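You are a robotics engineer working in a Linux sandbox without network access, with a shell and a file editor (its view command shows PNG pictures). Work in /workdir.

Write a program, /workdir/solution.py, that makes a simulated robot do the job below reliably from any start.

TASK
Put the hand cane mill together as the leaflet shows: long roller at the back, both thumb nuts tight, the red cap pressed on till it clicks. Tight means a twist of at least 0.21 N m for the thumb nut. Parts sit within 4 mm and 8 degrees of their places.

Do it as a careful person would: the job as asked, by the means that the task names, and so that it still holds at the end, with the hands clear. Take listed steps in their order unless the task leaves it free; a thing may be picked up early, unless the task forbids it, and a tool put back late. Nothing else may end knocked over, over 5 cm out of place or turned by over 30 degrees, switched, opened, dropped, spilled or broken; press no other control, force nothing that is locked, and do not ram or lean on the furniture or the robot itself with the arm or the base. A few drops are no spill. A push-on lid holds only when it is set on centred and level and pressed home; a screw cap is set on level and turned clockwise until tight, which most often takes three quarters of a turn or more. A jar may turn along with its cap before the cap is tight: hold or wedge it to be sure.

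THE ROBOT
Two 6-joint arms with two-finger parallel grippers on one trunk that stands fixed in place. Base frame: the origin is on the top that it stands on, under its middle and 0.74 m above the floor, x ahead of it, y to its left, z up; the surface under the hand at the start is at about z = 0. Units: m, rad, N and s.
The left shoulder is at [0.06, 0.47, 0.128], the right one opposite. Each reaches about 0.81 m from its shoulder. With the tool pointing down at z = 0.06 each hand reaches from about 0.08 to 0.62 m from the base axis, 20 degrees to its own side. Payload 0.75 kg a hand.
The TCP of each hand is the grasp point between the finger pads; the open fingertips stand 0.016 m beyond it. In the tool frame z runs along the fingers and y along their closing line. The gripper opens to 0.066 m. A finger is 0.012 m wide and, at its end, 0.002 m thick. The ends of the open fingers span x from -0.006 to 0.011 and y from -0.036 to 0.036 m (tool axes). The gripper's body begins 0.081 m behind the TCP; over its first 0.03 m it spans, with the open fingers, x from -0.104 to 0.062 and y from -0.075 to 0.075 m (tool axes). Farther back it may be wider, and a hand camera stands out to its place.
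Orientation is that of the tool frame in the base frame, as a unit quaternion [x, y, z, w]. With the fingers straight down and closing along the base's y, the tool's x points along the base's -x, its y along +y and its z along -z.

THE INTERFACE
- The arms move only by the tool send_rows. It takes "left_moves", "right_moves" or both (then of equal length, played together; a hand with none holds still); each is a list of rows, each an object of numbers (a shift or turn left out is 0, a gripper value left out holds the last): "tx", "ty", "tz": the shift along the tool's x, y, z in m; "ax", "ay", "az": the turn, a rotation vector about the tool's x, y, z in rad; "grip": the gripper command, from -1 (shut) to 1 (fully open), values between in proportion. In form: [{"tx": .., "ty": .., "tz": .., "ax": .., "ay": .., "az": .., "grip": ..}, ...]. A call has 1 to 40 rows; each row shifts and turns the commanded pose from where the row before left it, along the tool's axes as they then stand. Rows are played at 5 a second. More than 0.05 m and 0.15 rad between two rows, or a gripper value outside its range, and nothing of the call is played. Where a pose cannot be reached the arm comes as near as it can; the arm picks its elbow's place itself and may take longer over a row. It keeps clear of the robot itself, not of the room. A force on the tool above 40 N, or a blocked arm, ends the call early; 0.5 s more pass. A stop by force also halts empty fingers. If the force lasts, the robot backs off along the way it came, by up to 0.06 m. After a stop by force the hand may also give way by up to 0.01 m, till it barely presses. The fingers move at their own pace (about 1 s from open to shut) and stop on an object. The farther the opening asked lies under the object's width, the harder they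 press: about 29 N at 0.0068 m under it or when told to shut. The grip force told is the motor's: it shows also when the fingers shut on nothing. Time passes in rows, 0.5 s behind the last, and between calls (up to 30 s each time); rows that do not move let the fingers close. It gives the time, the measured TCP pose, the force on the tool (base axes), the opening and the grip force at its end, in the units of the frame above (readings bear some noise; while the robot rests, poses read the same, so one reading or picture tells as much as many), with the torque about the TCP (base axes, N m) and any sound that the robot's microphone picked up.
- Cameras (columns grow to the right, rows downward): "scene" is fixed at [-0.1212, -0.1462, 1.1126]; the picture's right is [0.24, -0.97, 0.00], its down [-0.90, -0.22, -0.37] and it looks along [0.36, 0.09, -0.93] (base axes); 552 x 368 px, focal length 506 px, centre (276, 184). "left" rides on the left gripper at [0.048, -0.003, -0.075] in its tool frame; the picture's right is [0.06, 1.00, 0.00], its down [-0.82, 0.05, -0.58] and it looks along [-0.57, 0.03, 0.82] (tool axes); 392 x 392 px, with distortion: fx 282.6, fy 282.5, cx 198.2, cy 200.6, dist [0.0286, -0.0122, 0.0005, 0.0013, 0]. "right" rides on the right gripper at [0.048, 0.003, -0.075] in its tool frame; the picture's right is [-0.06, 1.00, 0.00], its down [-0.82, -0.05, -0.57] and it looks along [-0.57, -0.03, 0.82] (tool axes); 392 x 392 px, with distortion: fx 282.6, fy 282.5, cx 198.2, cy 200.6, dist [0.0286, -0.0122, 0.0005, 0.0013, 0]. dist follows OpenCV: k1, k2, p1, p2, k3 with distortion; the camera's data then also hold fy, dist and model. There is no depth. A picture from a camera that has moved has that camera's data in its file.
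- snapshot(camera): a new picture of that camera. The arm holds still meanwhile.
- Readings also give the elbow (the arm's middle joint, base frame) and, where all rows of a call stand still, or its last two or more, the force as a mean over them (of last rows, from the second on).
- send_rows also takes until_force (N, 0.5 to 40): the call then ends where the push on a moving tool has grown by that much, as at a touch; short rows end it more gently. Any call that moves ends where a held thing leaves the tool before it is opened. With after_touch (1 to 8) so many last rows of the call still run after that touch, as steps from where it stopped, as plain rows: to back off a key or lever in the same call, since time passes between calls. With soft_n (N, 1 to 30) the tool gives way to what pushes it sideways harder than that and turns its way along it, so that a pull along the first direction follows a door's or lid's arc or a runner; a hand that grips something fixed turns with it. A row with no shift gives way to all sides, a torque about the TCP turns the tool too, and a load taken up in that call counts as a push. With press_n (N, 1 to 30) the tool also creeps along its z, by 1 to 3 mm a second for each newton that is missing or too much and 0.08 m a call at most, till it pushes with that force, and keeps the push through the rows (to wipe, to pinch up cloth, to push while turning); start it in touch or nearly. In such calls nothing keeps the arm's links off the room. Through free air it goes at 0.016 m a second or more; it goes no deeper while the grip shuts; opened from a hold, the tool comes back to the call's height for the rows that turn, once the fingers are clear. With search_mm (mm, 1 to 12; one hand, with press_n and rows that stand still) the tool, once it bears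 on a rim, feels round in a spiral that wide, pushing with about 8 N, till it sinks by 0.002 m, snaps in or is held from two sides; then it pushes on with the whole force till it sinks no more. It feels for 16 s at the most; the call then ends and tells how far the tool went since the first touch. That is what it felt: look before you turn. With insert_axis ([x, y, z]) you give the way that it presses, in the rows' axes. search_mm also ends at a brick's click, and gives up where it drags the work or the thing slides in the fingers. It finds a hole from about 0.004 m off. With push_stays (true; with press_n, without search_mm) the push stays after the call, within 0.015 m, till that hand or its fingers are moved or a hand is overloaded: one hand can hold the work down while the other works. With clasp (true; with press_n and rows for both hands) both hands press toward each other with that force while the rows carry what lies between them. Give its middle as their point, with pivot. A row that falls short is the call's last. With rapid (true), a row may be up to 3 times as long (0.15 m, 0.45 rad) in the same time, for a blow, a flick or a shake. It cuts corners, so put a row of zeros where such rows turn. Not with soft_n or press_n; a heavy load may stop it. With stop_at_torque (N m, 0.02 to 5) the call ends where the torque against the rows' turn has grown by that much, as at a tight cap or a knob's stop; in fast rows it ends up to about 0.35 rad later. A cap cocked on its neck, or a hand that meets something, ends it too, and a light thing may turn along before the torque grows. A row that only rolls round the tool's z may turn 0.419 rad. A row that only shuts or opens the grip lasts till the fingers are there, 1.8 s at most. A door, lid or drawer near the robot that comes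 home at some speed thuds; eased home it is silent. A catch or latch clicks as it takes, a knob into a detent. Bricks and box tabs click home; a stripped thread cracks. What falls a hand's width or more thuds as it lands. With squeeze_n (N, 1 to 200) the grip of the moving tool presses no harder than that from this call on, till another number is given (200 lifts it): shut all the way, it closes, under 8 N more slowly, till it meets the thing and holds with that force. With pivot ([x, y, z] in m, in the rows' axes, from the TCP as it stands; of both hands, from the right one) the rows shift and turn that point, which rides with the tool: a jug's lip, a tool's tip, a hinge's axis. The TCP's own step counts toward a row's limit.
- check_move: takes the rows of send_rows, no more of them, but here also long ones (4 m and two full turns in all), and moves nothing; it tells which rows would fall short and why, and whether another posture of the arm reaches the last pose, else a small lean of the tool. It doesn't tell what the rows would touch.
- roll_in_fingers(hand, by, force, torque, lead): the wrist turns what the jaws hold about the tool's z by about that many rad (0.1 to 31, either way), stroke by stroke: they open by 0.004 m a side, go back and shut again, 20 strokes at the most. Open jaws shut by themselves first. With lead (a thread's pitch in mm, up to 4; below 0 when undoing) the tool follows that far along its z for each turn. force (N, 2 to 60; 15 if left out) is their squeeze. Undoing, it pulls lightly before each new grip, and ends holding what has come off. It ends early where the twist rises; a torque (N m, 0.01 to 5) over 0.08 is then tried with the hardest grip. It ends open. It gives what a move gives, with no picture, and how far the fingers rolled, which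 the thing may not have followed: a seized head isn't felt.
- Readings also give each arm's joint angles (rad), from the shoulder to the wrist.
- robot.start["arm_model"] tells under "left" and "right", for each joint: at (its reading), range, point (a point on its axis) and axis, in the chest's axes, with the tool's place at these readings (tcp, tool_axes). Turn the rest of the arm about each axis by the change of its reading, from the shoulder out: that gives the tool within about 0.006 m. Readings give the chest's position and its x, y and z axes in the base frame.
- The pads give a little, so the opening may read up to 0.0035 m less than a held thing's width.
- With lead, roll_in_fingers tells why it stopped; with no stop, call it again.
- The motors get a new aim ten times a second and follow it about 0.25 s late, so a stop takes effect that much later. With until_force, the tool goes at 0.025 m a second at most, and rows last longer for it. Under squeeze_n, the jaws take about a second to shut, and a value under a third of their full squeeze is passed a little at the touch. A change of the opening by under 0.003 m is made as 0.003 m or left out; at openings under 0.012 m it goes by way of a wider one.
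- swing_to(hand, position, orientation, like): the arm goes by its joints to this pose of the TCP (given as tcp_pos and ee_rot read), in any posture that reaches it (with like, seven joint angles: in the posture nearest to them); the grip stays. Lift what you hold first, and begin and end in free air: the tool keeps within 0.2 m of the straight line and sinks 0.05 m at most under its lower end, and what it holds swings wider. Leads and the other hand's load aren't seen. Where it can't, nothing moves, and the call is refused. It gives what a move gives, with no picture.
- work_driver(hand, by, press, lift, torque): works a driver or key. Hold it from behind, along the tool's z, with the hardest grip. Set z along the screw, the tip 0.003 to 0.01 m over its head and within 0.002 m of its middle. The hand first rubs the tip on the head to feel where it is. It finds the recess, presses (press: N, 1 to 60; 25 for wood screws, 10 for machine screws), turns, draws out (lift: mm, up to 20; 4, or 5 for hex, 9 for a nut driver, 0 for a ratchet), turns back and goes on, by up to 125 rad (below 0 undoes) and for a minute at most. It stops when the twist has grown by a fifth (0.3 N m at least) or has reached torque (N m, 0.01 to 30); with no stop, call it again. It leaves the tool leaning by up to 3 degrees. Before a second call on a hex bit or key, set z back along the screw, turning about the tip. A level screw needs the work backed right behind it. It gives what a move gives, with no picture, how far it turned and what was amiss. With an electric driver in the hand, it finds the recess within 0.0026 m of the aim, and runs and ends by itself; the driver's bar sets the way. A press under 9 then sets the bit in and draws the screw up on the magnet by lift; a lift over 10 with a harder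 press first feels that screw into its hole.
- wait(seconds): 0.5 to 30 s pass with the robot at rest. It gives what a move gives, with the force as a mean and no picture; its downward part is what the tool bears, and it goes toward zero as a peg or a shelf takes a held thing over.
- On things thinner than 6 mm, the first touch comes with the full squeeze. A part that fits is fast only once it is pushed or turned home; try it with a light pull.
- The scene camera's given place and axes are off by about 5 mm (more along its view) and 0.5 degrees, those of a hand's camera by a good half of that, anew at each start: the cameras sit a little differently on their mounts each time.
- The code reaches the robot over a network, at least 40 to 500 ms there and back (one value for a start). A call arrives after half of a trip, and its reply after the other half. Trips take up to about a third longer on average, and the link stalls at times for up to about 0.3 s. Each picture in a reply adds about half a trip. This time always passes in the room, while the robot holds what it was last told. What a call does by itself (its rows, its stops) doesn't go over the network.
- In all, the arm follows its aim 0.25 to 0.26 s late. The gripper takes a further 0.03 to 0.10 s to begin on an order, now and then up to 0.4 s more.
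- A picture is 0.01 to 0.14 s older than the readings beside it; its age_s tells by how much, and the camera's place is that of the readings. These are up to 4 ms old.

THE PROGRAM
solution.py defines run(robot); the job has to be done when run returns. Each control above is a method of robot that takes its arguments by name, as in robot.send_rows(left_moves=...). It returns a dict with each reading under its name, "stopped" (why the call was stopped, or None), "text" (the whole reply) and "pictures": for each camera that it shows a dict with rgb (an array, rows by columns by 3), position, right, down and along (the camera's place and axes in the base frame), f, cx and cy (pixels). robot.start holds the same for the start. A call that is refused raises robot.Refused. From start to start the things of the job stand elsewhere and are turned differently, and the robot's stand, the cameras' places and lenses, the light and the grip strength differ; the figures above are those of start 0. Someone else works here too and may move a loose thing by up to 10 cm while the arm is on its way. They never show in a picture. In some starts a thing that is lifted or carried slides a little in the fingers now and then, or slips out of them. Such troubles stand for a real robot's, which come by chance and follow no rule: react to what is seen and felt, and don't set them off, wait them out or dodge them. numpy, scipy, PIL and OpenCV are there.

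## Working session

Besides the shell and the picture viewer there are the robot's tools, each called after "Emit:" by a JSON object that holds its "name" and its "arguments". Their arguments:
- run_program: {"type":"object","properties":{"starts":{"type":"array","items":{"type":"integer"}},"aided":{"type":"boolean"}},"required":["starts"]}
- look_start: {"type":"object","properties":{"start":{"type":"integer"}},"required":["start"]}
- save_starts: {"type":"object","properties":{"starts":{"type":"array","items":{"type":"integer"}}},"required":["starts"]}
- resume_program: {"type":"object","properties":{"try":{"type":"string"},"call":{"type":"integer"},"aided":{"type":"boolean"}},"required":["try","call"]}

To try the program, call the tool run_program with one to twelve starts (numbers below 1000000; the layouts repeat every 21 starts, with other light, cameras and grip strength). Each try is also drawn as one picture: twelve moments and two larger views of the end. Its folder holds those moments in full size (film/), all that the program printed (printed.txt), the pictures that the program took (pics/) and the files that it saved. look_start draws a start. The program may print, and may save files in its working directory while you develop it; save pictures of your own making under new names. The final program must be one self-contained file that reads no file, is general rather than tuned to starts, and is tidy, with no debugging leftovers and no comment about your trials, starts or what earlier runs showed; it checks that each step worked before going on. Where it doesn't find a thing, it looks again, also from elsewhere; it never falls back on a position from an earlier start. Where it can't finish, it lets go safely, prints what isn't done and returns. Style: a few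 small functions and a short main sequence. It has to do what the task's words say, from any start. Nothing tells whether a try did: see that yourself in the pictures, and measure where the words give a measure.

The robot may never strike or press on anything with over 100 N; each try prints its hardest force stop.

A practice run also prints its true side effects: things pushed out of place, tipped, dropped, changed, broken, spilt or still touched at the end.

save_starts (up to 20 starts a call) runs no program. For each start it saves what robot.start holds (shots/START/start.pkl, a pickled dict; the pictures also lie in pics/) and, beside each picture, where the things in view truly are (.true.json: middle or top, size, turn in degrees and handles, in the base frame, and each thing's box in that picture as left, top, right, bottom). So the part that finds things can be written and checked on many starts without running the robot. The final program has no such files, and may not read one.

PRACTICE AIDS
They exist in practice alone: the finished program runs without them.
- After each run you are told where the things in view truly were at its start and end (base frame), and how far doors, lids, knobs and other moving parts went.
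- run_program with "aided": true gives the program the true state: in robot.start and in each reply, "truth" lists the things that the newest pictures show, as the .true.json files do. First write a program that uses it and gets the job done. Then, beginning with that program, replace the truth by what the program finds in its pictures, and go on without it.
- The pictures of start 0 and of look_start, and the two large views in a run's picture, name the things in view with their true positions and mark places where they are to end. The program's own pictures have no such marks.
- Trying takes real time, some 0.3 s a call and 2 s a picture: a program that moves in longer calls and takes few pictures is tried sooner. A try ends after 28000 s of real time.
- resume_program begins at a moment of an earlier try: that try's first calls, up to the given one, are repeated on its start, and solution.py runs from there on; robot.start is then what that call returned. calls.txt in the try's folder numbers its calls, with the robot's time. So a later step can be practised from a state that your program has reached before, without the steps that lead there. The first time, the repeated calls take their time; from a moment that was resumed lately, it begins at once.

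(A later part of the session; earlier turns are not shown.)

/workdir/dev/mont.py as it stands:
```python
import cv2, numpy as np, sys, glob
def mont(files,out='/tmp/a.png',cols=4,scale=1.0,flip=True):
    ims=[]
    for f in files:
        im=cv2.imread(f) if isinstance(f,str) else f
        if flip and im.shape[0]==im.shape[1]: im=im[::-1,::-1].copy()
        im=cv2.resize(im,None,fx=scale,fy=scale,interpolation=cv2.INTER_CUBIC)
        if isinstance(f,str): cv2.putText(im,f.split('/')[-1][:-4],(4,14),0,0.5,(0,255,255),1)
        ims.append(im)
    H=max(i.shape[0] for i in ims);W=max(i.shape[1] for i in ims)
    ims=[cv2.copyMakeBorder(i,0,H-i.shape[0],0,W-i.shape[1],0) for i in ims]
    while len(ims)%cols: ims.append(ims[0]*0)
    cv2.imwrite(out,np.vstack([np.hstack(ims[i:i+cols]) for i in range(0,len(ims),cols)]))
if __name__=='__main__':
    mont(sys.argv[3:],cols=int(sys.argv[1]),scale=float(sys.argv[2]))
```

```bash
cd /workdir; cat dev/lib.py; cat dev/stub.sh; cat dev/exp_drop.py; cat dev/build.py
```

```text
import glob,os,sys
for f in sorted(glob.glob('/workdir/src/[a-z]_*.py')):
    exec(compile(open(f).read(),f,'exec'),globals())
import json,pickle,time
from mont import mont
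np.set_printoptions(precision=2,suppress=True,linewidth=200)
def cam_of(p):
    U,_,V=np.linalg.svd(np.array([p['right'],p['down'],p['along']]).T); T=frame(np.array(p['position'])*1000); T[:3,:3]=U@V; return T
def load_pic(path):
    d=json.load(open(path[:-4]+'.json')); d['rgb']=cv2.imread(path)[:,:,::-1].copy(); return d
def load(path):
    d=load_pic(path); return View(d,cam_of(d))
COLS=((0,255,255),(255,0,255),(255,255,0),(0,0,255),(0,255,0),(255,128,0))
def overlay(view,items,scale=2,screens=(),text='',normals=False):
    im=cv2.resize(view.image[:,:,::-1].copy(),None,fx=scale,fy=scale,interpolation=cv2.INTER_CUBIC)
    for k,(shape,pose) in enumerate(items):
        _,_,px,n,c=view.edges(shape,pose,[s for s in screens if s[0] is not shape],4)
        for (u,v),m in zip(px,n):
            p=(int((u+.5)*scale),int((v+.5)*scale)); cv2.circle(im,p,1 if scale>=2 else 0,COLS[k%6],-1)
            if normals: cv2.line(im,p,(int(p[0]+6*m[0]),int(p[1]+6*m[1])),COLS[k%6])
    if im.shape[0]==im.shape[1]: im=im[::-1,::-1].copy()
    if text: cv2.putText(im,text,(4,14),0,0.5,(0,255,255),1)
    return im
def sheet(ims,cols=4,scale=1.0,out='/tmp/a.png'): mont(ims,out,cols,scale,flip=False)
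NAMES={'mill foot':'foot','strainer cup':'cup','bearing plate':'plate','thumb nut':'nut','crank cap':'cap'}
def truth_pose(t):
    n=NAMES.get(t['name'],t['name'])
    if n not in SHAPES: return n,None
    c=np.array(t['centre'])*1000; sh=SHAPES[n]; R=spin((t['yaw']-90*(n=='crank'))*DEG)
    mid={'foot':np.array([0,-8,60.5])}.get(n,sh.middle)
    if t['tilt']>45: R=R@frame(turn=(0,np.pi/2,0))
    T=frame(c-R[:3,:3]@mid)@R
    if t['tilt']<5 and abs(T[2,3])<1.5: T[2,3]=0
    return n,T
def truth_things(bench,truth):
    for t in (truth['things'] if isinstance(truth,dict) else truth):
        n,T=truth_pose(t)
        if T is not None and not any(o.name==n and norm(o.pose[:3,3]-T[:3,3])<15 for o in bench.things):
            bench.things.append(Thing(n,T))
DBG={'n':0,'on':False,'calls':0}
def name_of(shape): return next((k for k,v in SHAPES.items() if v is shape),'?')
def dbg(view,items,text,screens=()):
    if not DBG['on']: return
    os.makedirs('dbg',exist_ok=True); DBG['n']+=1
    cv2.imwrite(f"dbg/{DBG['n']:04d}.jpg",overlay(view,items,2,screens,f"{DBG['n']} c{DBG['calls']} {text}"))
_fit=fit
def fit(views,shape,guess,sigma,*a,**k):
    r=_fit(views,shape,guess,sigma,*a,**k)
    if DBG['on'] and views:
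        dbg(views[-1],[(shape,r.pose)],f'{name_of(shape)} q{r.quality:.2f} n{r.count}',k.get('screens',()))
    return r
def log(*a):
    with open('log.txt','a') as f: print(f"c{DBG['calls']} #{DBG['n']}",*a,file=f)
TIMES={}; T0=time.time()
def times(): print('wall',round(time.time()-T0),'cpu',round(time.process_time()),{k:(n,round(t)) for k,(n,t) in TIMES.items()})
class Spy:
    def __init__(s,robot): s.r=robot; s.start=robot.start; s.Refused=robot.Refused; DBG['on']=True
    def __getattr__(s,name):
        def call(**k):
            t0=time.time(); r=getattr(s.r,name)(**k); DBG['calls']+=1; e=TIMES.setdefault(name,[0,0]); e[0]+=1; e[1]+=time.time()-t0
            DBG['time']=r.get('time_s',DBG.get('time'))
            if r.get('truth'):
                DBG['truth']=r['truth']
                for t in tlist(r['truth']): DBG.setdefault('seen',{})[t['name'],*np.round(t['centre'],2)]=t
            with open('calls.pkl','ab') as f: pickle.dump((name,k,{a:b for a,b in r.items() if a!='pictures'}),f)
            extra=[l for l in r['text'].split('\n') if not l.startswith(('stops so far','truth','left_','right_','time_s','chest','left joints','right joints'))]
            if extra and name!='snapshot': log('   ROBOT',name,' / '.join(extra)[:600])
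            return r
        return call

UNITS=np.array([1,1,1,DEG,DEG,DEG])
def tlist(T): return [] if not T else T['things'] if isinstance(T,dict) else T
def tr(name):
    T=tlist(DBG.get('truth')); f=[x for x in T if x['name']=='mill foot']
    if not f: return None
    F=truth_pose(f[0])[1]; P=[(apply(inv(F),np.array(x['centre'])*1000),x) for x in T if NAMES.get(x['name'],x['name'])==name]
    return [(p.round(1).tolist(),round(x['yaw']-f[0]['yaw'])%360,x['tilt']) for p,x in P if abs(p[0])<140 and abs(p[1])<70]
def checkpoint(b):
    os.makedirs('state',exist_ok=True)
    keep=('zero','shift','way','shoulder','mount','aim','drift','angles','width','clicks')
    pickle.dump(([{k:getattr(a,k) for k in keep} for a in b.arms],[dict(vars(t)) for t in b.things]),open(f"state/{DBG['calls']}.pkl",'wb'))
    return f"t{DBG.get('time',0):.0f} cpu{time.process_time():.0f}"
def restore(robot,path):
    A,T=pickle.load(open(path,'rb'))
    robot.start.setdefault('pictures',{})
    for s in('left','right'): robot.start['pictures'][s]=dict(position=[0,0,0],right=[1,0,0],down=[0,1,0],along=[0,0,1])
    b=Bench(robot)
    for a,v in zip(b.arms,A): vars(a).update(v)
    for v in T: t=Thing(v['name'],v['pose']); vars(t).update(v); b.things.append(t)
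    return b
def pack(view): return dict(rgb=view.image,f=view.focal[0],fy=view.focal[1],cx=view.centre[0]+.5,cy=view.centre[1]+.5,dist=view.dist),view.camera
def quiet(f):
    def g(*a,**k):
        on=DBG['on']; DBG['on']=False
        try: return f(*a,**k)
        finally: DBG['on']=on
    return g
def record(kind,bench,arm,view,**k):
    with open('views.pkl','ab') as f: pickle.dump(dict(kind=kind,view=pack(view),side=arm.side,pose=arm.pose,width=arm.width,grasp=arm.grasp,first=arm.first_grasp,held=bench.things.index(arm.held) if arm.held else None,things=[dict(vars(t)) for t in bench.things],call=DBG['calls'],truth=DBG.get('truth'),**k),f)
_check_load=quiet(check_load)
def check_load(bench,arm,view):
    record('load',bench,arm,view)
    try: return _check_load(bench,arm,view)
    finally: dbg(view,[(arm.held.shape,arm.load)],'load '+arm.held.name,bench.standing())
_check_mill=check_mill
def check_mill(bench,arm,view,span):
    record('mill',bench,arm,view,span=span); return _check_mill(bench,arm,view,span)
_look=Arm.look
def look(self): DBG['view']=_look(self); return DBG['view']
Arm.look=look
_sight=quiet(sight)
def sight(bench,arm,thing,span,sigma):
    before=thing.pose,thing.known
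    try: return _sight(bench,arm,thing,span,sigma)
    finally:
        record('sight',bench,arm,DBG['view'],thing=bench.things.index(thing),before=before,span=span,sigma=sigma)
        dbg(DBG['view'],[(thing.shape,thing.pose)],'sight '+thing.name,bench.standing(thing))
def audit(b):
    o=''
    for t in DBG.get('seen',{}).values():
        n,P=truth_pose(t)
        if P is None: continue
        c=[x for x in b.things if x.name==n and x.lying==(tilt_of(P)>1) and norm(x.middle-apply(P,x.shape.core))<(50 if x.lying else 15)]
        if not c: o+=f' MISSING {n}{P[:3,3].round()}'
        elif n in('plate','crank','foot') and abs(wrap(yaw_of(c[0].pose@inv(P))))>.1: o+=f' YAW {n} {wrap(yaw_of(c[0].pose@inv(P)))/DEG:.0f}'
    log('AUDIT',len(b.things),o)
_explore=quiet(explore)
def explore(b): _explore(b); audit(b)
look_again=quiet(look_again)
_settle=settle
def settle(views,shape,guess,screens):
    r=_settle(views,shape,guess,screens)
    with open('examine.pkl','ab') as f: pickle.dump(dict(views=[(pack(v),[(sh.points,v.camera@p) for sh,p in v.screens]) for v in views],name=name_of(shape),guess=guess,screens=[(name_of(a),p) for a,p in screens if name_of(a)!='?'],truth=DBG.get('truth'),call=DBG['calls']),f)
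    DBG['on']=True
    for v in views: dbg(v,[(shape,r.pose)],f'examine q{r.quality:.2f}',screens)
    DBG['on']=False
    return r
_run=run
def run(robot):
    try: _run(Spy(robot))
    except Exception:
        import traceback; log('CRASH',traceback.format_exc()); raise
    finally:
        import resource; log('END',DBG.get('time'),time.process_time(),resource.getrusage(0).ru_maxrss//1024,'MB')
def true_of(arm):
    L=[x for x in tlist(DBG.get('truth')) if arm.held and NAMES.get(x['name'],x['name'])==arm.held.name]; f=[x for x in tlist(DBG.get('truth')) if x['name']=='mill foot']
    if not L or not f: return ''
    x=min(L,key=lambda x:norm(np.array(x['centre'])*1000-arm.pose[:3,3])); p=apply(inv(truth_pose(f[0])[1]),np.array(x['centre'])*1000)
    return f"T({p[0]:.0f} {p[1]:.0f} {p[2]:.0f}) t{x['tilt']}"
printf "import sys; sys.path.insert(0,'/workdir/dev')\nfrom lib import run\n" > /workdir/solution.py
"""Practice harness: lets parts fall during the carry, to exercise the recovery."""
import lib
from lib import *
S={'armed':False}
def true_near(t):
    L=[x for x in tlist(DBG.get('truth')) if NAMES.get(x['name'],x['name'])==t.name]
    if not L: return None
    x=min(L,key=lambda x:norm(np.array(x['centre'])*1000-t.middle)); return x['tilt'],np.round(np.array(x['centre'])*1000-t.middle).tolist()
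_follow=Arm.follow
def follow(self,path,pace=30,free=True):
    if S['armed'] and self.held and pace==25:
        S['armed']=False
        Q=np.vstack([np.linspace(a,b,12) for a,b in zip([self.joints,*path],path)]); P=np.array([self.forward(q)[:3,3] for q in Q])
        d=np.r_[0,np.cumsum(norm(np.diff(P,axis=0),axis=1))]; k=int(np.searchsorted(d,d[-1]*S['rng'].uniform(.15,.95))); leg=k//12
        _follow(self,[*path[:leg],Q[k]],pace,free)
        print(f"c{DBG['calls']} DROP",self.held.name,self.load[:3,3].round(),'foot frame',apply(inv(S['b'].foot.pose),self.load[:3,3]).round()); log('DROP',self.held.name)
        self.grip(opening(self.held,10)); self.grip(0); path=path[leg:]
    _follow(self,path,pace,free)
Arm.follow=follow
_carry_over=lib.carry_over
def carry_over(b,arm,place,rise):
    if arm.held.name in S['todo']: S['todo'].remove(arm.held.name); S['armed']=True
    _carry_over(b,arm,place,rise)
lib.carry_over=carry_over
_again=lib.look_again
def look_again(b,t):
    c=DBG['calls']; _again(b,t); print(f"c{DBG['calls']}   found",t.name,t.middle.round(),'tilt',round(tilt_of(t.pose)/DEG),'true',true_near(t),'calls',DBG['calls']-c)
lib.look_again=look_again
def body(robot):
    b=Bench(robot); lib.explore(b); S['b']=b; rng=S['rng']=np.random.default_rng(int(abs(b.foot.pose[0,3])*1000))
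    S['todo']=[n for n,p in (('cup',.5),('bush',.5),('short roller',.2),('long roller',.2),('spacer',.6),('nut',.9),('drive gear',.7),('gear',.9),('crank',.8),('cap',.9)) if rng.uniform()<p]
    for st in STEPS:
        try: lib.carry_out(b,st); print(f"c{DBG['calls']} done",st.name)
        except Lost as e:
            print('GAVE UP',st.name,e)
            if st.name not in('cup','nut','gear'): break
            b.things=[t for t in b.things if not(t.name==st.name and not t.fitted and not any(a.held is t for a in b.arms))]
    withdraw(b)
def run(robot):
    try: body(Spy(robot))
    except Exception:
        import traceback; log('CRASH',traceback.format_exc()); print(traceback.format_exc())
import glob,re,ast
s='\n'.join(open(f).read().rstrip('\n')+'\n' for f in sorted(glob.glob('/workdir/src/[a-z]_*.py')))
s=re.sub(r'(?m)^ *log\(.*\n','',s)
s=re.sub(r'\n{4,}','\n\n\n',s)
ast.parse(s)
assert not re.search(r'\b(UNITS|tr|checkpoint|log)\b',s.replace('np.log','')),'leftover'
open('/workdir/solution.py','w').write(s); print(len(s.split('\n')),'lines')
```

```bash
cd /workdir; cat src/a_geometry.py src/c_parts.py src/f_bench.py
```

```text
"""Puts the hand cane mill together. Lengths are in mm, angles in rad, poses are 4 x 4 matrices."""
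import copy
import itertools
from collections import namedtuple
from contextlib import contextmanager, suppress
from functools import cached_property, lru_cache, partial

import cv2
import numpy as np
from scipy.optimize import least_squares, linear_sum_assignment
from scipy.spatial import ConvexHull
from scipy.spatial.transform import Rotation

DEG = np.pi / 180
UP = np.array([0, 0, 1])
inv, norm = np.linalg.inv, np.linalg.norm


class Trouble(Exception):
    """A step did not go as planned."""


class Lost(Exception):
    """The job can't be finished."""


# ---------------------------------------------------------------- poses

def frame(shift=(0, 0, 0), turn=(0, 0, 0)):
    pose = np.eye(4)
    pose[:3, :3] = cv2.Rodrigues(np.array(turn, float))[0]
    pose[:3, 3] = shift
    return pose


def spin(angle, at=(0, 0, 0)):
    return frame(at, (0, 0, angle))


def turns(pose, step, end=360):
    return [pose @ spin(angle * DEG) for angle in np.arange(0, end, step)]


def above(pose, height):
    return frame((0, 0, height)) @ pose


def apply(pose, points):
    return np.asarray(points) @ pose[:3, :3].T + pose[:3, 3]


def nudge(step):
    return frame(step[:3], step[3:])


def gap(a, b):
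    """The shift and turn, in a's axes, that lead from pose a to pose b."""
    step = inv(a) @ b
    return np.r_[step[:3, 3], Rotation.from_matrix(step[:3, :3]).as_rotvec()]


def wrap(angle, period=2 * np.pi):
    return (angle + period / 2) % period - period / 2


def yaw_of(pose):
    return np.arctan2(pose[1, 0] - pose[0, 1], pose[0, 0] + pose[1, 1])


def tilt_of(pose):
    return np.arccos(np.clip(pose[2, 2], -1, 1))


def length(vectors):
    return np.sqrt(np.einsum('...i,...i', vectors, vectors))


def unit(vectors):
    return vectors / (length(vectors)[..., None] + 1e-12)


def tool_axes(heading, lean):
    """Fingers down, leaning toward the heading, closing across it; the camera is on the rear side."""
    return spin(heading) @ frame(turn=(0, np.pi - lean, 0))


# ---------------------------------------------------------------- the mill's parts

FLOOR = 30
BEARINGS = [(0, 22.6), (-39.85, -0.45), (39.85, -0.45)]
STUDS = [(-105.3, 11.25), (105.3, 11.25)]
CUP_SEAT = (0, -33)
PLATE_Y = 11.4
FLANK = [(18, 2.7), (20.5, 2.6), (23, 2.1), (25.9, 0.8)]


def roller(top, *extra):
    return Shape(rod((6.5, 0), (7.5, 1), (7.5, 17)), rod((21.3, 17), (22, 17.7), (22, 73.7), (21.3, 74.4)),
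                 rod((7.5, 74.4), (7.5, 88.6)), Solid(np.r_[square(9.9, 88.6), square(9.9, top - 1), square(8, top)]), *extra,
                 marks=[(circle(21.3, 74.4), ANY), (circle(21.3, 17), ANY)])


def gear(top):
    tooth = [(r, -w, 11.8) for r, w in FLANK] + [(r, w, 11.8) for r, w in FLANK[::-1]]
    teeth = np.vstack([apply(spin(k * 30 * DEG), tooth) for k in range(12)])
    blades = [box((18, 25.5), (-0.8, 0.8), (0, 11.8), UNSEEN).moved(spin(k * 30 * DEG)) for k in range(12)]
    return Shape(rod((18, 0), (18, 11.8), cue=UNSEEN), rod((13, 11.8), (13, top)), *blades,
                 marks=[(teeth, ANY), (square(10.5, top), DARK)], under=[(teeth * [1, 1, 0], ANY), (square(10.5, 0), DARK)])


def gear_on_edge(top):
    tooth = Solid([(r, side * w, z) for r, w in FLANK for side in (-1, 1) for z in (0, 11.8)])
    return Shape(rod((18, 0), (18, 11.8)), rod((13, 11.8), (13, top)), *[tooth.moved(spin(k * 30 * DEG)) for k in range(12)],
                 marks=[(square(10.5, top), DARK)], under=[(square(10.5, 0), DARK)])


def faces(height, marks, under=()):
    """A shape of which only the marks show, on the face that is toward the eye."""
    return Shape(rod((14, 0), (14, height), cue=UNSEEN), rod((1, 5), (1, 6)), marks=marks, under=under)


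SHAPES = {
    'foot': Shape(box((-134.9, 134.9), (-60.9, 60.9), (3.6, FLOOR), UNSEEN),
                  *[box((-134.9, 134.9), (y * 56.2, y * 60.9), (FLOOR, 35), UNSEEN) for y in (-1, 1)],
                  *[box((x * 130.2, x * 134.9), (-60.9, 60.9), (FLOOR, 35), UNSEEN) for x in (-1, 1)],
                  *[rod((3.9, FLOOR), (3.9, 120), (2.9, 121), at=stud) for stud in STUDS],
                  skins=[box((-134.9, 134.9), (-60.9, 60.9), (3.6, 35), GREEN)],
                  marks=[(circle(11.3, FLOOR, *at), DARK) for at in BEARINGS]
                  + [(circle(17.2, FLOOR, *CUP_SEAT), DARK)]),
    'bush': Shape(rod((10.2, 0), (11, .8), (11, 13.5), cue=BRASS), rod((16, 13.5), (16, 21.9), (15.4, 22.5), cue=BRASS),
                  marks=[(circle(9.2, 22.5), ANY), (circle(15.7, 22.3), ANY)], under=[(circle(8, 0), ANY)]),
    'cup': Shape(rod((14, 0), (16, 2), (16, 29.3), (15.3, 30)), marks=[(circle(12.9, 30), DARK)]),
    'short roller': roller(104),
    'long roller': roller(128.5, rod((3.4, 128.5), (3.4, 137.7), (1.8, 140))),
    'spacer': Shape(rod((11, 0), (11, 69)), marks=[(circle(11, 69), LIGHT), (circle(5, 69), DARK)],
                    under=[(circle(11, 0), ANY), (circle(5, 0), DARK)]),
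    'plate': Shape(box((-123, 123), (-27, 27), (0, 8), GREEN),
                   marks=[(circle(8.1, 8, x, y - PLATE_Y), ANY) for x, y in BEARINGS]
                   + [(circle(4.5, 8, x, y - PLATE_Y), ANY) for x, y in STUDS]),
    'nut': Shape(rod((11, 0), (11, 6), cue=DARK), rod((15.9, 6), (15.9, 16), cue=DARK),
                 marks=[(circle(4, 16), DARK), (circle(15.8, 16), DARK)], under=[(circle(4, 0), DARK)]),
    'gear': gear(15),
    'drive gear': gear(24),
    'crank': Shape(rod((14, 0), (14, 16), cue=GREEN), box((-7.5, 7.5), (0, 86), (0, 6.5), GREEN),
                   rod((7.3, 6.5), (10.8, 14), (10.8, 58), (7.9, 63), at=(0, 76.5), cue=BRASS),
                   marks=[(square(10.4, 16), DARK)]),
    'cap': Shape(rod((10.85, 0), (10.85, 13.5), (8.1, 17), cue=RED), under=[(circle(3.6, 0), DARK)]),
    'rack': Shape(box((-118, 118), (-29, 29), (0, 19), BRASS), marks=[(circle(8.6, 19, x), DARK) for x in (-82, 0, 82)]),
    'plate rest': Shape(box((-95, 95), (-38, 38), (0, 8))),
    'leaflet': Shape(Solid([(x, y, z) for x, z in ((0, 0), (140, 275), (170, 0)) for y in (-210, 210)], UNSEEN),
                     marks=[(np.array([(-1, 210, 0), (-1, -210, 0), (139, -210, 275), (139, 210, 275)]), ANY)]),
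    'wall': Shape(box((0, 100), (-800, 800), (0, 600))),
    'unexplored table': Shape(box((-100, 800), (-800, 800), (0, 135))),
    'unexplored back': Shape(box((540, 800), (-800, 800), (135, 600))),
}

# How a part is held: its width there, how far down the fingertips go, the hand's headings, and whether on flats.
Hold = namedtuple('Hold', 'width tips headings flats', defaults=(range(0, 360, 15), False))
HOLDS = {'cup': Hold(32, 19), 'bush': Hold(32, 16), 'spacer': Hold(22, 48), 'nut': Hold(32, 6), 'cap': Hold(22, 4),
         'short roller': Hold(10, 90, (0, 180, 90, 270), True), 'long roller': Hold(10, 108, (0, 180, 90, 270), True),
         'plate': Hold(54, 1, (0, 180), True), 'gear': Hold(52, 2.5, range(0, 360, 30)), 'drive gear': Hold(26, 14.5),
         'crank': Hold(28, 9.5, (0, 180, 15, 195, -15, 165, 30, 210, -30, 150))}
UPTURNED_HOLDS = {'cup': Hold(32, 19), 'bush': Hold(32, 1.5), 'nut': Hold(32, 2), 'cap': Hold(22, 6),
                  'gear': Hold(52, 5, range(0, 360, 30)), 'drive gear': Hold(52, 14, range(0, 360, 30))}
ROLLERS = 'short roller', 'long roller'
GEARS = 'gear', 'drive gear'

# How a thing is found: how many there are, its tint, the height that it stands at, and its turns in degrees.
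Kind = namedtuple('Kind', 'count tint height turns')
ROUND, ANY_TURN = [0], np.arange(0, 360, 7.5)
KINDS = {'leaflet': Kind(1, ANY, 0, range(-30, 31, 4)), 'foot': Kind(1, GREEN, 0, ANY_TURN),
         'plate': Kind(1, GREEN, 14, ANY_TURN), 'rack': Kind(1, BRASS, 0, ANY_TURN[:24]),
         'crank': Kind(1, GREEN, 0, ANY_TURN), 'drive gear': Kind(1, BRASS, 0, [0, 10, 20]),
         'bush': Kind(3, BRASS, 0, ROUND), 'cap': Kind(1, RED, 0, ROUND), 'nut': Kind(2, ANY, 0, ROUND),
         'gear': Kind(2, ANY, 0, [0, 10, 20]), 'cup': Kind(1, ANY, 0, ROUND), 'spacer': Kind(2, ANY, 0, ROUND),
         'long roller': Kind(1, ANY, 0, ROUND), 'short roller': Kind(2, ANY, 0, ROUND)}
MAY_LIE = {'spacer'}, {*ROLLERS}
RACK_FLOOR = 7

# The tilts, in degrees, at which a thing may come to rest after a fall, and the heights of the mill's flat tops over the table.
FALLEN = {**dict.fromkeys(UPTURNED_HOLDS, (0, 90, 180)), **dict.fromkeys(('spacer', *ROLLERS), (0, 90)),
          'bush': (0, 69, 90, 180), 'crank': (0, 90, -90)}
DECKS = 26.4, 103.4

# The marks that tell top from bottom on the parts whose outline is much the same either way up.
FACES = {'gear': faces(15, [(circle(13, 15), ANY), (square(10.5, 15), DARK)], [(square(10.5, 0), DARK)]),
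         'drive gear': faces(24, [(circle(13, 24), ANY), (square(10.5, 24), DARK)], [(square(10.5, 0), DARK)]),
         'nut': faces(16, [(circle(4, 16), DARK)], [(circle(4, 0), DARK)]),
         'cup': faces(30, [(circle(12.9, 30), DARK)]), 'cap': faces(17, [], [(circle(3.6, 0), DARK)])}

# A roller's flutes help to tell it from other things, though not to fix its place.
FLUTES = [(np.array([point, point + [0, 0, 45]]), ANY) for point in circle(22.1, 23, sides=8)]
LOOKS = SHAPES | {name: Shape(*SHAPES[name].solids, marks=SHAPES[name].marks + FLUTES) for name in ROLLERS}

# A gear that stands on its teeth is told from a straight edge only by the outlines of the single teeth.
ON_EDGE = {name: gear_on_edge(SHAPES[name].height) for name in GEARS}


# ---------------------------------------------------------------- the bench: what stands where, and moving over it

FIXTURES = [(Shape(rod((60, 0), (60, 75)), rod((35, 75), (35, 600))), frame()),
            *[(Shape(rod((105, 0), (105, 12)), rod((70, 12), (70, 150))), frame((60, y, 0))) for y in (-470, 470)]]


class Thing:
    def __init__(self, name, pose, lost=False):
        self.name, self.pose, self.lost = name, pose, lost
        self.known = self.fitted = False

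    @property
    def shape(self):
        return SHAPES[self.name]

    @property
    def middle(self):
        return apply(self.pose, self.shape.core)

    @property
    def top(self):
        return apply(self.pose, self.shape.points)[:, 2].max()

    @property
    def bottom(self):
        return apply(self.pose, self.shape.points)[:, 2].min()

    @property
    def lying(self):
        return 1 < tilt_of(self.pose) < 2.3

    @property
    def swings(self):
        """Whether the thing is heavy enough to swing upright when it is lifted by its top end."""
        return self.lying and self.name in ROLLERS

    @property
    def upturned(self):
        return tilt_of(self.pose) >= 2.3 and self.name in UPTURNED_HOLDS

    @property
    def hold(self):
        return (UPTURNED_HOLDS if self.upturned else HOLDS)[self.name]

    def give_up(self):
        """Notes that the thing must be looked for again, and ends what is being done."""
        self.lost = True
        raise Trouble('the %s is not where it should be' % self.name)


class Bench:
    def __init__(self, robot):
        self.robot = robot
        self.arms = [Arm(robot, 'left'), Arm(robot, 'right')]
        self.things = []

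    @property
    def foot(self):
        for thing in self.things:
            if thing.name == 'foot':
                return thing
        raise Trouble('the foot does not show')

    def other(self, arm):
        return self.arms[arm is self.arms[0]]

    def nearest(self, point):
        return min(self.arms, key=lambda arm: norm(arm.shoulder - point))

    def loose(self, name=None):
        """The parts, or those of one name, that are not yet on the mill."""
        return [thing for thing in self.things if thing.name in HOLDS and not thing.fitted and name in (None, thing.name)]

    def missing(self, name):
        return KINDS[name].count - sum(thing.name == name for thing in self.things)

    def standing(self, *omit):
        """All things that no hand holds, as (shape, pose)."""
        omit += tuple(arm.held for arm in self.arms)
        return [(thing.shape, thing.pose) for thing in self.things if thing not in omit]

    def obstacles(self, arm, *omit):
        other = self.other(arm)
        return self.standing(*omit) + FIXTURES + other.bodies(other.joints)

    def room(self, arm, path, obstacles):
        """The least clearance on the way from where the arm is through a list of joint angles."""
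        least = 30
        for a, b in zip([arm.joints, *path], path):
            for angles in np.linspace(a, b, int(abs(b - a) @ [30, 30, 20, 10, 10, 5]) + 2)[1:]:
                least = min(least, clearance(arm.bodies(angles), obstacles), arm.base_room(angles) + 22)
        return least

    def routes(self, arm, goal):
        """Ways to a pose: straight there, over the loose things, in a bow round the robot's trunk, or with a step aside."""
        start, end, lowest = arm.pose, arm.solve(goal), 0
        if norm((goal - start)[:2, 3]) < 100:
            yield [end]
        else:
            lowest = start[2, 3] - arm.lowest + 15 + max((thing.top for thing in self.loose() if thing is not arm.held), default=0)
        heights, ahead = sorted({max(z, lowest) for z in (130, 190, 250, 320, 400)}), frame((130, 0, 0))
        for tucked, z in itertools.product((None, 300), heights):
            yield [raised(arm, start, z), raised(arm, start, z, tucked), raised(arm, goal, z, tucked), raised(arm, goal, z), end]
        for z, low in itertools.product(heights, (190, 130, 0)):
            yield [raised(arm, start, low), raised(arm, ahead @ start, z), raised(arm, ahead @ goal, z), raised(arm, goal, low), end]
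        for z, aside in itertools.product(heights[-3:], map(frame, circle(60, 0, sides=6))):
            yield [raised(arm, start, z), raised(arm, aside @ goal, z), raised(arm, aside @ goal, 0), end]
            yield [raised(arm, aside @ start, 0), raised(arm, aside @ start, z), raised(arm, goal, z), end]

    def travel(self, arm, goal):
        """Takes the tool to a pose in free air, over whatever is in the way."""
        if not arm.reaches(goal):
            raise Trouble('a pose is out of reach')
        obstacles = self.obstacles(arm)
        needed = min(20, *(clearance(arm.bodies(angles), obstacles) - 2 for angles in (arm.joints, arm.solve(goal))))
        for route in self.routes(arm, goal):
            if self.room(arm, route, obstacles) >= needed:
                return arm.follow(route, 25 if arm.held else 35)
        arm.mishaps.append(goal)
        raise Trouble('no free way for the %s arm' % arm.side)

    def lift(self, arm, z):
        """Raises a hand till it and its load are above a height."""
        if arm.lowest < z - 5:
            arm.follow([raised(arm, arm.pose, arm.pose[2, 3] + rise) for rise in np.linspace(0, z - arm.lowest, 6)[1:]], 15, False)

    def park(self, arm):
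        side = np.sign(arm.shoulder[1])
        rest = frame((270, 540 * side, 310)) @ tool_axes(0.3 * side, 0)
        if norm(gap(arm.pose, rest)[:3]) > 30:
            self.travel(arm, rest)

    def mill(self, *omit):
        """The foot and what has been put on it, as one shape."""
        return merged([(thing.shape, inv(self.foot.pose) @ thing.pose) for thing in self.things
                       if (thing.fitted or thing is self.foot) and thing not in omit])

    def move_mill(self, pose):
        shift = pose @ inv(self.foot.pose)
        for thing in self.things:
            if thing.fitted or thing is self.foot:
                thing.pose = shift @ thing.pose


def raised(arm, pose, z, radius=None):
    """Joint angles that hold the tool at height z or more over a pose, drawn in to a radius or as its reach asks."""
    pose, outward = above(pose, max(0, z - pose[2, 3])), (pose[:3, 3] - arm.shoulder) * [1, 1, 0]
    for pull in np.arange(max(0, norm(outward) - (radius or np.inf)), 400, 15):
        if arm.reaches(frame(-pull * unit(outward)) @ pose):
            return arm.solve(frame(-pull * unit(outward)) @ pose)
    return arm.solve(frame(arm.shoulder + [0, 0, z - 128] + 300 * unit(outward)) @ tool_axes(bearing(arm, pose[:3, 3]), 0.3))


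def bearing(arm, point):
    return np.arctan2(point[1] - arm.shoulder[1], point[0] - arm.shoulder[0])


def viewpoint(arm, target, distance, heading, slant):
    """The tool pose from which the hand's camera sees the target in the middle, looking slant off the vertical."""
    pose = tool_axes(heading, slant - 35 * DEG)
    camera = pose @ arm.mount
    return frame(target - distance * camera[:3, 2] - camera[:3, 3]) @ pose


def viewpoints(bench, arm, target, distances):
    """Free poses for looking at a point, the handiest first."""
    for aside, distance, slant in itertools.product((0, -.6, .6, -1.3, 1.3), distances, (.45, .2, .75, .95)):
        goal = viewpoint(arm, np.array(target), distance, bearing(arm, target) + aside, slant)
        if arm.reaches(goal, 0.03) and clearance(arm.bodies(arm.solve(goal)), bench.obstacles(arm)) > 25:
            yield goal


def varied(arm, goals, count):
    """Those of the goals whose joint angles are as unlike each other as can be."""
    goals = list(goals)
    angles, chosen = np.reshape([arm.solve(goal) for goal in goals], (-1, 6)) * [2, 1, 1, 1, 1, .3], [0][:len(goals)]
    while len(chosen) < min(count, len(goals)):
        chosen.append(norm(angles[:, None] - angles[chosen], axis=2).min(1).argmax())
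    return [goals[i] for i in sorted(chosen, key=lambda i: angles[i, 5])]


def tour(bench, arm, goals):
    """Pictures from those of the poses that the arm can get to."""
    bench.park(bench.other(arm))
    views = []
    for goal in goals:
        with suppress(Trouble):
            bench.travel(arm, goal)
            views.append(arm.look())
    return views
```

```bash
cd /workdir; cat src/g_finding.py src/h_explore.py
```

```text
# ---------------------------------------------------------------- finding things in pictures

TABLE = (-40, -740), (700, 740)
FAR_SIDE = (520, -400), (690, 400)
Candidate = namedtuple('Candidate', 'score thing')


def resting_poses(name, tilt, floor):
    """The ways in which a thing may rest on a floor, tilted by so many degrees, with its core over the origin."""
    angles = range(0, 180 if name == 'spacer' else 360, 15) if tilt % 180 else KINDS[name].turns
    attitudes = turns(frame(turn=(0, tilt * DEG, 0)), 15, 30 if name in GEARS and tilt == 90 else 15)
    return [resting(SHAPES[name], spin(angle * DEG) @ attitude, (0, 0, floor)) for angle in angles for attitude in attitudes]


def seen_as(name, tilt, shapes):
    return (ON_EDGE if name in GEARS and tilt == 90 else shapes)[name]


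def levelled(shape, pose, rest):
    """A pose with the place and the turn of the first one, and the height and the lean of the second."""
    was, now = apply(rest, shape.core), apply(pose, shape.core)
    return spin(yaw_of(pose @ inv(rest)), (*now[:2], was[2])) @ frame(-was) @ rest


def racked(pose, screens):
    """The pose, raised to the floor of the rack's holes if it stands in the rack."""
    inside = any(shape is SHAPES['rack'] and shape.distance((inv(place) @ pose)[None, :3, 3])[0] < 1 for shape, place in screens)
    return above(pose, RACK_FLOOR * (inside and tilt_of(pose) < 1))


def distances(screens, points, limit):
    """How far each point is from the nearest of the screens, up to a limit."""
    least = np.full(len(points), float(limit))
    for shape, pose in screens:
        local = apply(inv(pose), points)
        near = length(local - shape.middle) < shape.radius + limit
        least[near] = np.minimum(least[near], shape.distance(local[near]))
    return least


def likely_spots(views, tint, floor, height, spacing, screens, area):
    """Places on a floor that known things don't take up and that show the given tint, if there is one, at a height."""
    spots = np.mgrid[area[0][0]:area[1][0]:spacing, area[0][1]:area[1][1]:spacing, height:height + 1].reshape(3, -1).T
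    if floor in DECKS:
        spots = spots[distances(screens, spots - [0, 0, height - floor], 3) < 3]
    if tint != ANY:
        votes = np.zeros(len(spots))
        for view in views:
            seen = view.frames(spots)
            x, y = view.pixels(spots[seen]).round().astype(int).T
            votes[seen] += np.where(view.tints[tint][y, x], 1, -0.5 * view.free[y, x])
        spots = spots[votes > 0]
    margin = 3 if floor in DECKS else 12
    return spots[distances(screens, spots, margin) >= margin] * [1, 1, 0]


def best_views(views, points, screens):
    """Those views that show most of the points from near by."""
    merits = [view.sees(points, screens).mean() / norm(view.camera[:3, 3] - points[0]) for view in views]
    return [views[i] for i in np.argsort(merits)[::-1][:5] if merits[i] > 0.4 * max(merits)]


def best_spot(views, shape, rest, spots, blur):
    """The score and the pose of the spot at which a shape that rests in a given way meets the most edges."""
    middle, scores, count = spots.mean(0), np.zeros(len(spots)), 10
    for view in views:
        points, _, normals, cues = view.outline(shape, frame(middle) @ rest, 5 * blur)
        scores += view.support(view.pixels(points + (spots - middle)[:, None]), normals, cues, blur).sum(1)
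        count += len(points)
    return scores.max() / np.sqrt(count), frame(spots[scores.argmax()]) @ rest


def rough_poses(views, name, tilt, floor, spacing, screens, area):
    """The most promising poses of a thing in an area, three at one place at the most."""
    shape, rests, scored, kept = SHAPES[name], resting_poses(name, tilt, floor), [], []
    core = apply(rests[0], shape.core)
    spots = likely_spots(views, KINDS[name].tint, floor, core[2], spacing, screens, area)
    patches = np.unique(spots // (22 * spacing), axis=0, return_inverse=True)[1].ravel()
    for here in (spots[patches == patch] for patch in set(patches)):
        near = best_views(views, here[::len(here) // 8 + 1] + core, ())
        scored += [best_spot(near, seen_as(name, tilt, LOOKS), rest, here, min(2.8, 0.4 * spacing)) for rest in rests if near]
    for _, pose in sorted(scored, key=lambda entry: -entry[0]):
        rivals = [other for other in kept if norm(apply(other, shape.core) - apply(pose, shape.core)) < 25]
        if len(kept) < 16 and len(rivals) < 3 and all(abs(gap(pose, other)) @ [1, 1, 1, 20, 20, 20] > 9 for other in rivals):
            kept.append(pose)
    return kept


def evidence(views, shape, pose, screens):
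    """How far beyond chance the shape's outline meets edges in the views."""
    support = [view.support(*view.edges(shape, pose, screens, 6)[2:], 1.2) for view in views]
    return sum(map(np.sum, support)) / np.sqrt(10 + sum(map(len, support)))


def candidates(views, name, tilt, floor, screens, area=TABLE):
    """The places at which a thing that rests on a floor at a given tilt fits the views best."""
    shape, lying = seen_as(name, tilt, SHAPES), tilt % 180
    spacing = max(5 if lying else 3, round(shape.radius / 21))
    for rest in rough_poses(views, name, tilt, floor, spacing, screens, area):
        rest, spot = racked(rest, screens), apply(rest, shape.core) * [1, 1, 0]
        near = best_views(views, apply(rest, shape.core) + circle(20, 0, sides=6), screens)
        if lying:
            spots = spot + np.mgrid[-8:9:2, -8:9:2, :1].reshape(3, -1).T
            rest = max((best_spot(near, shape, spin((end + turn) * DEG) @ frame(-spot) @ rest, spots, 1.2)
                        for end in (0, 180) for turn in (-8, -4, 0, 4, 8)), key=lambda entry: entry[0])[1]
        pose = fit(near, shape, rest, (2 * spacing, 2 * spacing, spacing / 3, .008, .008, .15), frame(apply(rest, shape.core)),
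                   spans=(3, 2) if lying else (min(8, spacing + 2), 4, 3, 2), screens=screens).pose
        yield Candidate(evidence(near, shape, pose, screens), Thing(name, levelled(shape, pose, rest)))


def assign(wanted, found):
    """The best candidate for each of the wanted names, no two at one place."""
    places = [[] for _ in wanted]
    for candidate in sorted(found, key=lambda candidate: -candidate.score):
        place = next((place for place in places if place and norm((place[0].thing.middle - candidate.thing.middle)[:2]) < 30), None)
        places.append([candidate]) if place is None else place.append(candidate)
    table = [[next((candidate for candidate in place if candidate.thing.name == name), Candidate(0, None)) for place in places]
             for name in wanted]
    scores = np.array([[candidate.score for candidate in row] for row in table])
    log('FOUND', *[(wanted[r], round(float(scores[r, c]), 1)) for r, c in zip(*linear_sum_assignment(scores, maximize=True))])
    return [table[row][column] for row, column in zip(*linear_sum_assignment(scores, maximize=True))]


def locate(bench, views, names, area=TABLE):
    """Adds the missing things of the given names to the bench, where they explain the views best."""
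    wanted = [name for name in names for _ in range(bench.missing(name))]
    if not wanted:
        return
    screens = [(thing.shape, thing.pose) for thing in bench.things if thing.name in KINDS] + FIXTURES
    found = [candidate for name in set(wanted) for candidate in candidates(views, name, 0, KINDS[name].height, screens, area)]
    weak = {name for name, candidate in zip(wanted, assign(wanted, found)) if candidate.score < 4.7}
    for family in MAY_LIE:
        for name in family & set(wanted) if family & weak else ():
            found += candidates([view.without(screens) for view in views], name, 90, 0, screens)
    bench.things += [candidate.thing for candidate in assign(wanted, found) if candidate.score > 2.7]


# ---------------------------------------------------------------- calibration

FOOT_POINTS = np.array([(x, y, FLOOR) for x in (-130, 0, 130) for y in (-58, 58)] + [(*stud, 120) for stud in STUDS])
READING_ERRORS = np.array([.04] * 6 + [2] * 3 + [.004] * 2)


def calibrate_camera(arm):
    """Finds where the camera sits on the hand, from the fingertips in its picture."""
    view = arm.look()
    view.screens = []
    tips = Shape(*fingers(arm.width, FINGER[:2]))
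    found = fit([view], tips, arm.pose, [3, 3, 4, .004, .004, .004], view.camera, spans=(30, 15, 6, 3, 2, 2))
    arm.mount = inv(found.pose) @ view.camera


def sightings(bench, views, things, span):
    """Where points of the things show: numbers of view and thing, the point on the thing, and its direction in the view."""
    for (v, view), (t, thing) in itertools.product(enumerate(views), enumerate(things)):
        whole = thing is bench.foot
        points = FOOT_POINTS if whole else thing.shape.core[None]
        points = points[view.frames(apply(thing.pose, points))]
        if len(points):
            screens = [(other.shape, other.pose) for other in things if other is not thing]
            found = fit([view], thing.shape, thing.pose, (15, 15, 15, .05, .05, .08) if whole else (15, 15, .1, .001, .001, .1),
                        start=slide(view, thing.shape, thing.pose, span, screens), screens=screens,
                        spans=(12, 8, 5, 3, 2, 2) if whole else (3, 2, 2))
            if found.quality > 0.5 and found.count > (150 if whole else 20):
                yield from ((v, t, point, unit(apply(inv(view.camera) @ found.pose, point))) for point in points)


def calibrate(bench, views, span):
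    """Corrects both arms' readings and the places of the things so that all views agree."""
    things = [thing for thing in bench.things if thing.name in ('foot', *HOLDS)]
    seen = list(sightings(bench, views, things, span))
    if len(seen) < 12:
        raise Trouble('the foot does not show well enough')
    which_view, which_thing, points, rays = map(np.array, zip(*seen))

    def unpack(values):
        errors = dict(zip(bench.arms, values[:22].reshape(2, -1) * READING_ERRORS))
        poses = [spin(turn / 20, thing.middle + [20 * x, 20 * y, 0]) @ frame(-thing.middle) @ thing.pose
                 for thing, (x, y, turn) in zip(things, values[22:].reshape(-1, 3))]
        return errors, np.array([view.arm.camera(view.angles, errors[view.arm]) for view in views]), np.array(poses)

    def misfit(values):
        _, cameras, poses = unpack(values)
        relative = inv(cameras)[which_view] @ poses[which_thing]
        expected = unit(np.einsum('nij,nj->ni', relative[:, :3, :3], points) + relative[:, :3, 3])
        return np.r_[(expected - rays)[:, :2].ravel() / 0.0015, values]

    errors, cameras, poses = unpack(least_squares(misfit, np.zeros(22 + 3 * len(things)), loss='soft_l1', ftol=1e-3).x)
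    for arm in bench.arms:
        arm.correct(errors[arm])
    for view, camera in zip(views, cameras):
        view.camera = camera
    for thing, pose in zip(things, poses):
        thing.pose = pose
    log('CAL', len(seen), [(arm.zero / DEG, arm.shift) for arm in bench.arms])


# ---------------------------------------------------------------- looking over the table

SURVEY = np.array([(220, 640, 0), (380, 620, 0), (300, 540, 0), (460, 460, 0), (400, 380, 0), (440, 280, 0), (300, 300, 0),
                   (360, 160, 0), (300, 0, 0), (140, 220, 0), (100, 140, 0)])
OFFSETS = (0, 0, 0), (70, 40, 0), (-60, -50, 0)
SQUARE_END = Shape(Solid(np.r_[square(9.9, 93), square(9.9, 104)]))
LONG_END = Shape(Solid(np.r_[square(9.9, 106), square(9.9, 128)]), rod((3.4, 128.5), (3.4, 137.7), (1.8, 140)))


@contextmanager
def keeping_high(bench):
    """Keeps the hands above anything that may stand on the table, and off its back till the leaflet has been found there."""
    for arm in bench.arms:
        bench.lift(arm, 165)
        if not arm.held and arm.width < OPEN - 3:
            arm.grip(OPEN)
    zones = [Thing('unexplored table', frame())] + [Thing('unexplored back', frame())] * bench.missing('leaflet')
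    bench.things += zones
    try:
        yield
    finally:
        bench.things = [thing for thing in bench.things if thing not in zones]


def overview(bench):
    for arm in bench.arms:
        bench.park(arm)
    picture = bench.robot.snapshot(camera='scene')['pictures']['scene']
    return View(picture, camera_pose(picture), [body for arm in bench.arms for body in arm.bodies(arm.joints)])


def look_at(bench, arm, targets):
    return tour(bench, arm, [goal for target in targets for goal in itertools.islice(viewpoints(bench, arm, target, (330, 380)), 1)])


def survey(bench, arm, offset):
    return look_at(bench, arm, (SURVEY + offset) * [1, np.sign(arm.shoulder[1]), 1])


def look_round(bench, arm, target, distances, count):
    return tour(bench, arm, varied(arm, viewpoints(bench, arm, target, distances), count))


def tell_rollers(bench):
    """Looks closely at the rollers to tell which is the long one, and which way round those that lie are."""
    rollers, lengths = [thing for thing in bench.loose() if thing.name in ROLLERS], []
    for roller in rollers:
        ends = [roller.pose, end_for_end(roller.shape, roller.pose)][:1 + roller.lying]
        screens, scores = bench.standing(roller), np.zeros((len(ends), 2))
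        for view in look_round(bench, bench.nearest(roller.middle), roller.middle + 20 * roller.pose[:3, 2], (190, 240, 290), 3):
            for row, end in zip(scores, ends):
                pose = refit(view, SHAPES['short roller'], end, 8, (3, 3, 1, .01, .01, .03), screens).pose
                row += [max(evidence([view], shape, turned, screens) for turned in turns(pose, 22.5, 90))
                        for shape in (SQUARE_END, LONG_END)]
        best = (scores[:, 0] + scores[:, 1].clip(0)).argmax()
        log('ROLLER', roller.name, roller.middle, scores.ravel())
        roller.pose = ends[best]
        lengths.append(scores[best, 1])
    for k, roller in enumerate(rollers):
        roller.name = ROLLERS[int(k == np.argmax(lengths))]


def find_foot(bench, whole):
    """Finds the foot roughly: in the fixed camera's picture, or else in single pictures of the hands' cameras."""
    locate(bench, [whole], ['foot'])
    for offset in OFFSETS:
        if bench.missing('foot'):
            views = [view for arm in bench.arms for view in survey(bench, arm, offset)]
            found = [candidate for view in views for candidate in candidates([view], 'foot', 0, 0, FIXTURES) if candidate.score > 5]
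            if found:
                bench.things.append(max(found, key=lambda candidate: candidate.score).thing)
                calibrate(bench, views, 55)


def look_ahead(bench, arm):
    """A picture of the table's far side."""
    target = np.r_[np.mean(FAR_SIDE, 0), 110]
    return tour(bench, arm, [viewpoint(arm, target, 490, bearing(arm, target), 1.1)])


def explore(bench):
    """Calibrates the arms and their cameras, and finds everything on the table."""
    for arm in bench.arms:
        calibrate_camera(arm)
        arm.rezero()
    with keeping_high(bench):
        whole = overview(bench)
        find_foot(bench, whole)
        views = [view for arm in bench.arms for view in look_ahead(bench, arm)
                 + look_round(bench, arm, bench.foot.middle, (260, 310, 360, 420), 6) + survey(bench, arm, OFFSETS[0])]
        calibrate(bench, views, 40)
        locate(bench, [whole, *views], ['leaflet'], FAR_SIDE)
        bench.things += [Thing('wall', thing.pose @ frame((225, 0, 0))) for thing in bench.things if thing.name == 'leaflet']
        log('LEAFLET', [(thing.pose[:2, 3], yaw_of(thing.pose) / DEG) for thing in bench.things if thing.name == 'leaflet'])
        locate(bench, views, [name for name, kind in KINDS.items() if kind.tint != ANY])
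        calibrate(bench, views, 14)
        locate(bench, views, KINDS)
        for offset in OFFSETS[1:]:
            if any(map(bench.missing, KINDS)):
                views += [view for arm in bench.arms for view in survey(bench, arm, offset)]
                locate(bench, views, KINDS)
    tell_rollers(bench)
    bench.things += [Thing('plate rest', above(plate.pose, -plate.bottom)) for plate in bench.loose('plate')]
    bench.things += [Thing(name, frame((300, 0, 0)), lost=True) for name in HOLDS for _ in range(bench.missing(name))]


# ---------------------------------------------------------------- finding what has fallen or been moved

def attitudes(shape, pose):
    """Poses round the given one, and round that turned end for end, with the shape's core at the origin."""
    step = min(np.pi / 8, 9 / shape.radius)
    wobbles = [frame(turn=ring * step * np.array([np.cos(way), np.sin(way), 0])) for ring in range(5)
               for way in np.linspace(0, 2 * np.pi, round(2 * np.pi * np.sin(ring * step) / step) or 1, endpoint=False)]
    return [frame(-apply(end, shape.core)) @ end @ frame(shape.core) @ wobble @ frame(-shape.core)
            for end in (pose, end_for_end(shape, pose)) for wobble in wobbles]


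def settle(views, shape, guess, screens):
    """The pose near a guess that fits close views best, however the shape lies."""
    spots, fits = apply(guess, shape.core) + np.mgrid[-12:13:3, -12:13:3, -15:10:4].reshape(3, -1).T, []
    for _, pose in sorted((best_spot(views, shape, attitude, spots, 2.5) for attitude in attitudes(shape, guess)),
                          key=lambda entry: -entry[0])[:14]:
        pose = fit(views, shape, pose, (4, 4, 4, .2, .2, .2), frame(apply(pose, shape.core)), spans=(7, 5, 3, 3, 2), screens=screens).pose
        each = [fit([view], shape, pose, (1, 1, 1, .01, .01, .01), spans=(3, 2), screens=screens) for view in views]
        count = sum(found.count for found in each)
        fits.append(Fit(pose, sum(found.quality * found.count for found in each) / (count + 20), count))
    return max(fits, key=lambda found: found.quality)


def which_way_up(views, name, pose, screens):
    """The pose of a part that rests on one of its ends, turned over if the other face is the one that shows."""
    shape = SHAPES[name]

    def merit(end):
        return sum((view.support(*view.edges(FACES[name], end, screens, 2)[2:], 1) - 0.35).sum() for view in views)

    ends = [max(turns(end, 30, 90), key=merit) for end in (pose, end_for_end(shape, pose))]
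    ends = [fit(views, shape, end, (1.5, 1.5, 1.5, .05, .05, .05), frame(apply(pose, shape.core)), spans=(3, 2, 2), screens=screens).pose
            for end in ends]
    log('FACES', name, [(round(tilt_of(end) / DEG), round(merit(end))) for end in ends])
    return max(ends, key=merit)


def unexplained(bench, views, known):
    """The views without the edges of the known things."""
    others = [(thing.shape, thing.pose) for thing in known if not thing.fitted and thing is not bench.foot]
    return [view.without(others + FIXTURES, (bench.mill(), bench.foot.pose) if bench.foot in known else None) for view in views]


def close_views(bench, thing, screens):
    """Pictures from close by and from several sides, by the arm that has the freest view of a thing."""
    points = thing.middle + circle(min(25, thing.shape.radius - 4), 2, sides=12)
    options = [(arm, goal, arm.preview(goal).sees(points, screens).mean())
               for arm in bench.arms for goal in viewpoints(bench, arm, thing.middle, (190, 240, 290))]
    best = max((shown for _, _, shown in options), default=0)
    goals = {arm: [goal for owner, goal, shown in options if owner is arm and shown > 0.7 * best] for arm in bench.arms}
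    arm = max(bench.arms, key=lambda arm: min(8, len(goals[arm])) + (arm is bench.nearest(thing.middle)))
    return tour(bench, arm, varied(arm, goals[arm], 4))


def taken(bench, point):
    """Whether a part whose place is known has its middle at a point."""
    return any(thing.name in HOLDS and not thing.lost and norm(thing.middle - point) < 12 for thing in bench.things)


def examine(bench, thing, known):
    """Looks closely at a thing to settle its pose. False if it isn't there, or if what is there is another part."""
    screens = [(other.shape, other.pose) for other in known] + FIXTURES
    views = close_views(bench, thing, screens)
    if len(views) < 2:
        return False
    found = settle(unexplained(bench, views, known), thing.shape, thing.pose, screens)
    log('EXAMINE', thing.name, thing.middle, round(found.quality, 2), found.count, apply(found.pose, thing.shape.core), round(tilt_of(found.pose) / DEG))
    thing.pose = end_for_end(thing.shape, found.pose) if thing.name in ROLLERS and tilt_of(found.pose) > 2.3 else found.pose
    if thing.name in FACES and not thing.lying:
        thing.pose = which_way_up(views, thing.name, thing.pose, screens)
    if KINDS[thing.name].turns is ROUND:
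        thing.pose = thing.pose @ spin(np.arctan2(-thing.pose[2, 1], -thing.pose[2, 0]))
    return found.quality > 0.51 and not taken(bench, thing.middle)


def searches(bench, spot):
    """More and more pictures, with the area to be searched: round a spot, round the mill, then the whole table."""
    views, mill = [], bench.foot.middle
    stages = [(lambda arm: look_at(bench, arm, [spot, *spot + circle(75, 0, sides=4)]), [bench.nearest(spot)], (spot - 150, spot + 150)),
              (lambda arm: look_round(bench, arm, mill, (260, 310, 360), 4), bench.arms, (mill - 190, mill + 190)),
              *[(partial(survey, bench, offset=offset), bench.arms, TABLE) for offset in OFFSETS]]
    for pictures, arms, area in stages:
        with keeping_high(bench):
            views += [view for arm in arms for view in pictures(arm)]
        yield views, area


def landmarks(bench, all_of_them):
    """The things whose places a search relies on: all that are known, or only the mill, as others may have been knocked."""
    mill = [thing for thing in bench.things if thing.fitted or thing is bench.foot]
    others = [thing for thing in bench.things if thing.name in KINDS and not thing.lost
              and thing not in (*mill, *[arm.held for arm in bench.arms])]
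    return mill * (not bench.foot.lost) + others * all_of_them


def guesses(bench, thing):
    """Where a lost thing may be, the likeliest places first, each with the things that are taken to be in their places."""
    name, last, tried = thing.name, Candidate(3, Thing(thing.name, thing.pose)), []
    whole = thing is bench.foot
    rests = list(itertools.product(FALLEN.get(name, [0]), {0, KINDS[name].height, *DECKS * (not whole)}))
    for stage, (views, area) in enumerate(searches(bench, thing.middle * [1, 1, 0])):
        known, enough = landmarks(bench, stage < 3), len(tried) + 3
        views, screens = unexplained(bench, views, known), [(other.shape, other.pose) for other in known] + FIXTURES
        found = [candidate for rest in rests for candidate in candidates(views, name, *rest, screens, area)]
        for score, guess in sorted(found + [last] * (not whole), key=lambda candidate: -candidate.score):
            fresh = all(score > other.score + 1 or norm(guess.middle - other.thing.middle) > 20 for other in tried)
            if score > 2.7 and len(tried) < enough and fresh and not taken(bench, guess.middle):
                log('CANDIDATE', stage, round(score, 1), guess.middle, round(tilt_of(guess.pose) / DEG))
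                tried.append(Candidate(score, guess))
                yield guess.pose, known


def look_again(bench, thing):
    """Finds a thing that isn't where it was, on the table or on the mill."""
    for pose, known in guesses(bench, thing):
        if thing is bench.foot:
            bench.move_mill(pose)
        thing.pose = pose
        if thing is bench.foot or examine(bench, thing, known):
            thing.lost = thing.known = False
            return
    raise Lost('the %s does not show anywhere' % thing.name)
```

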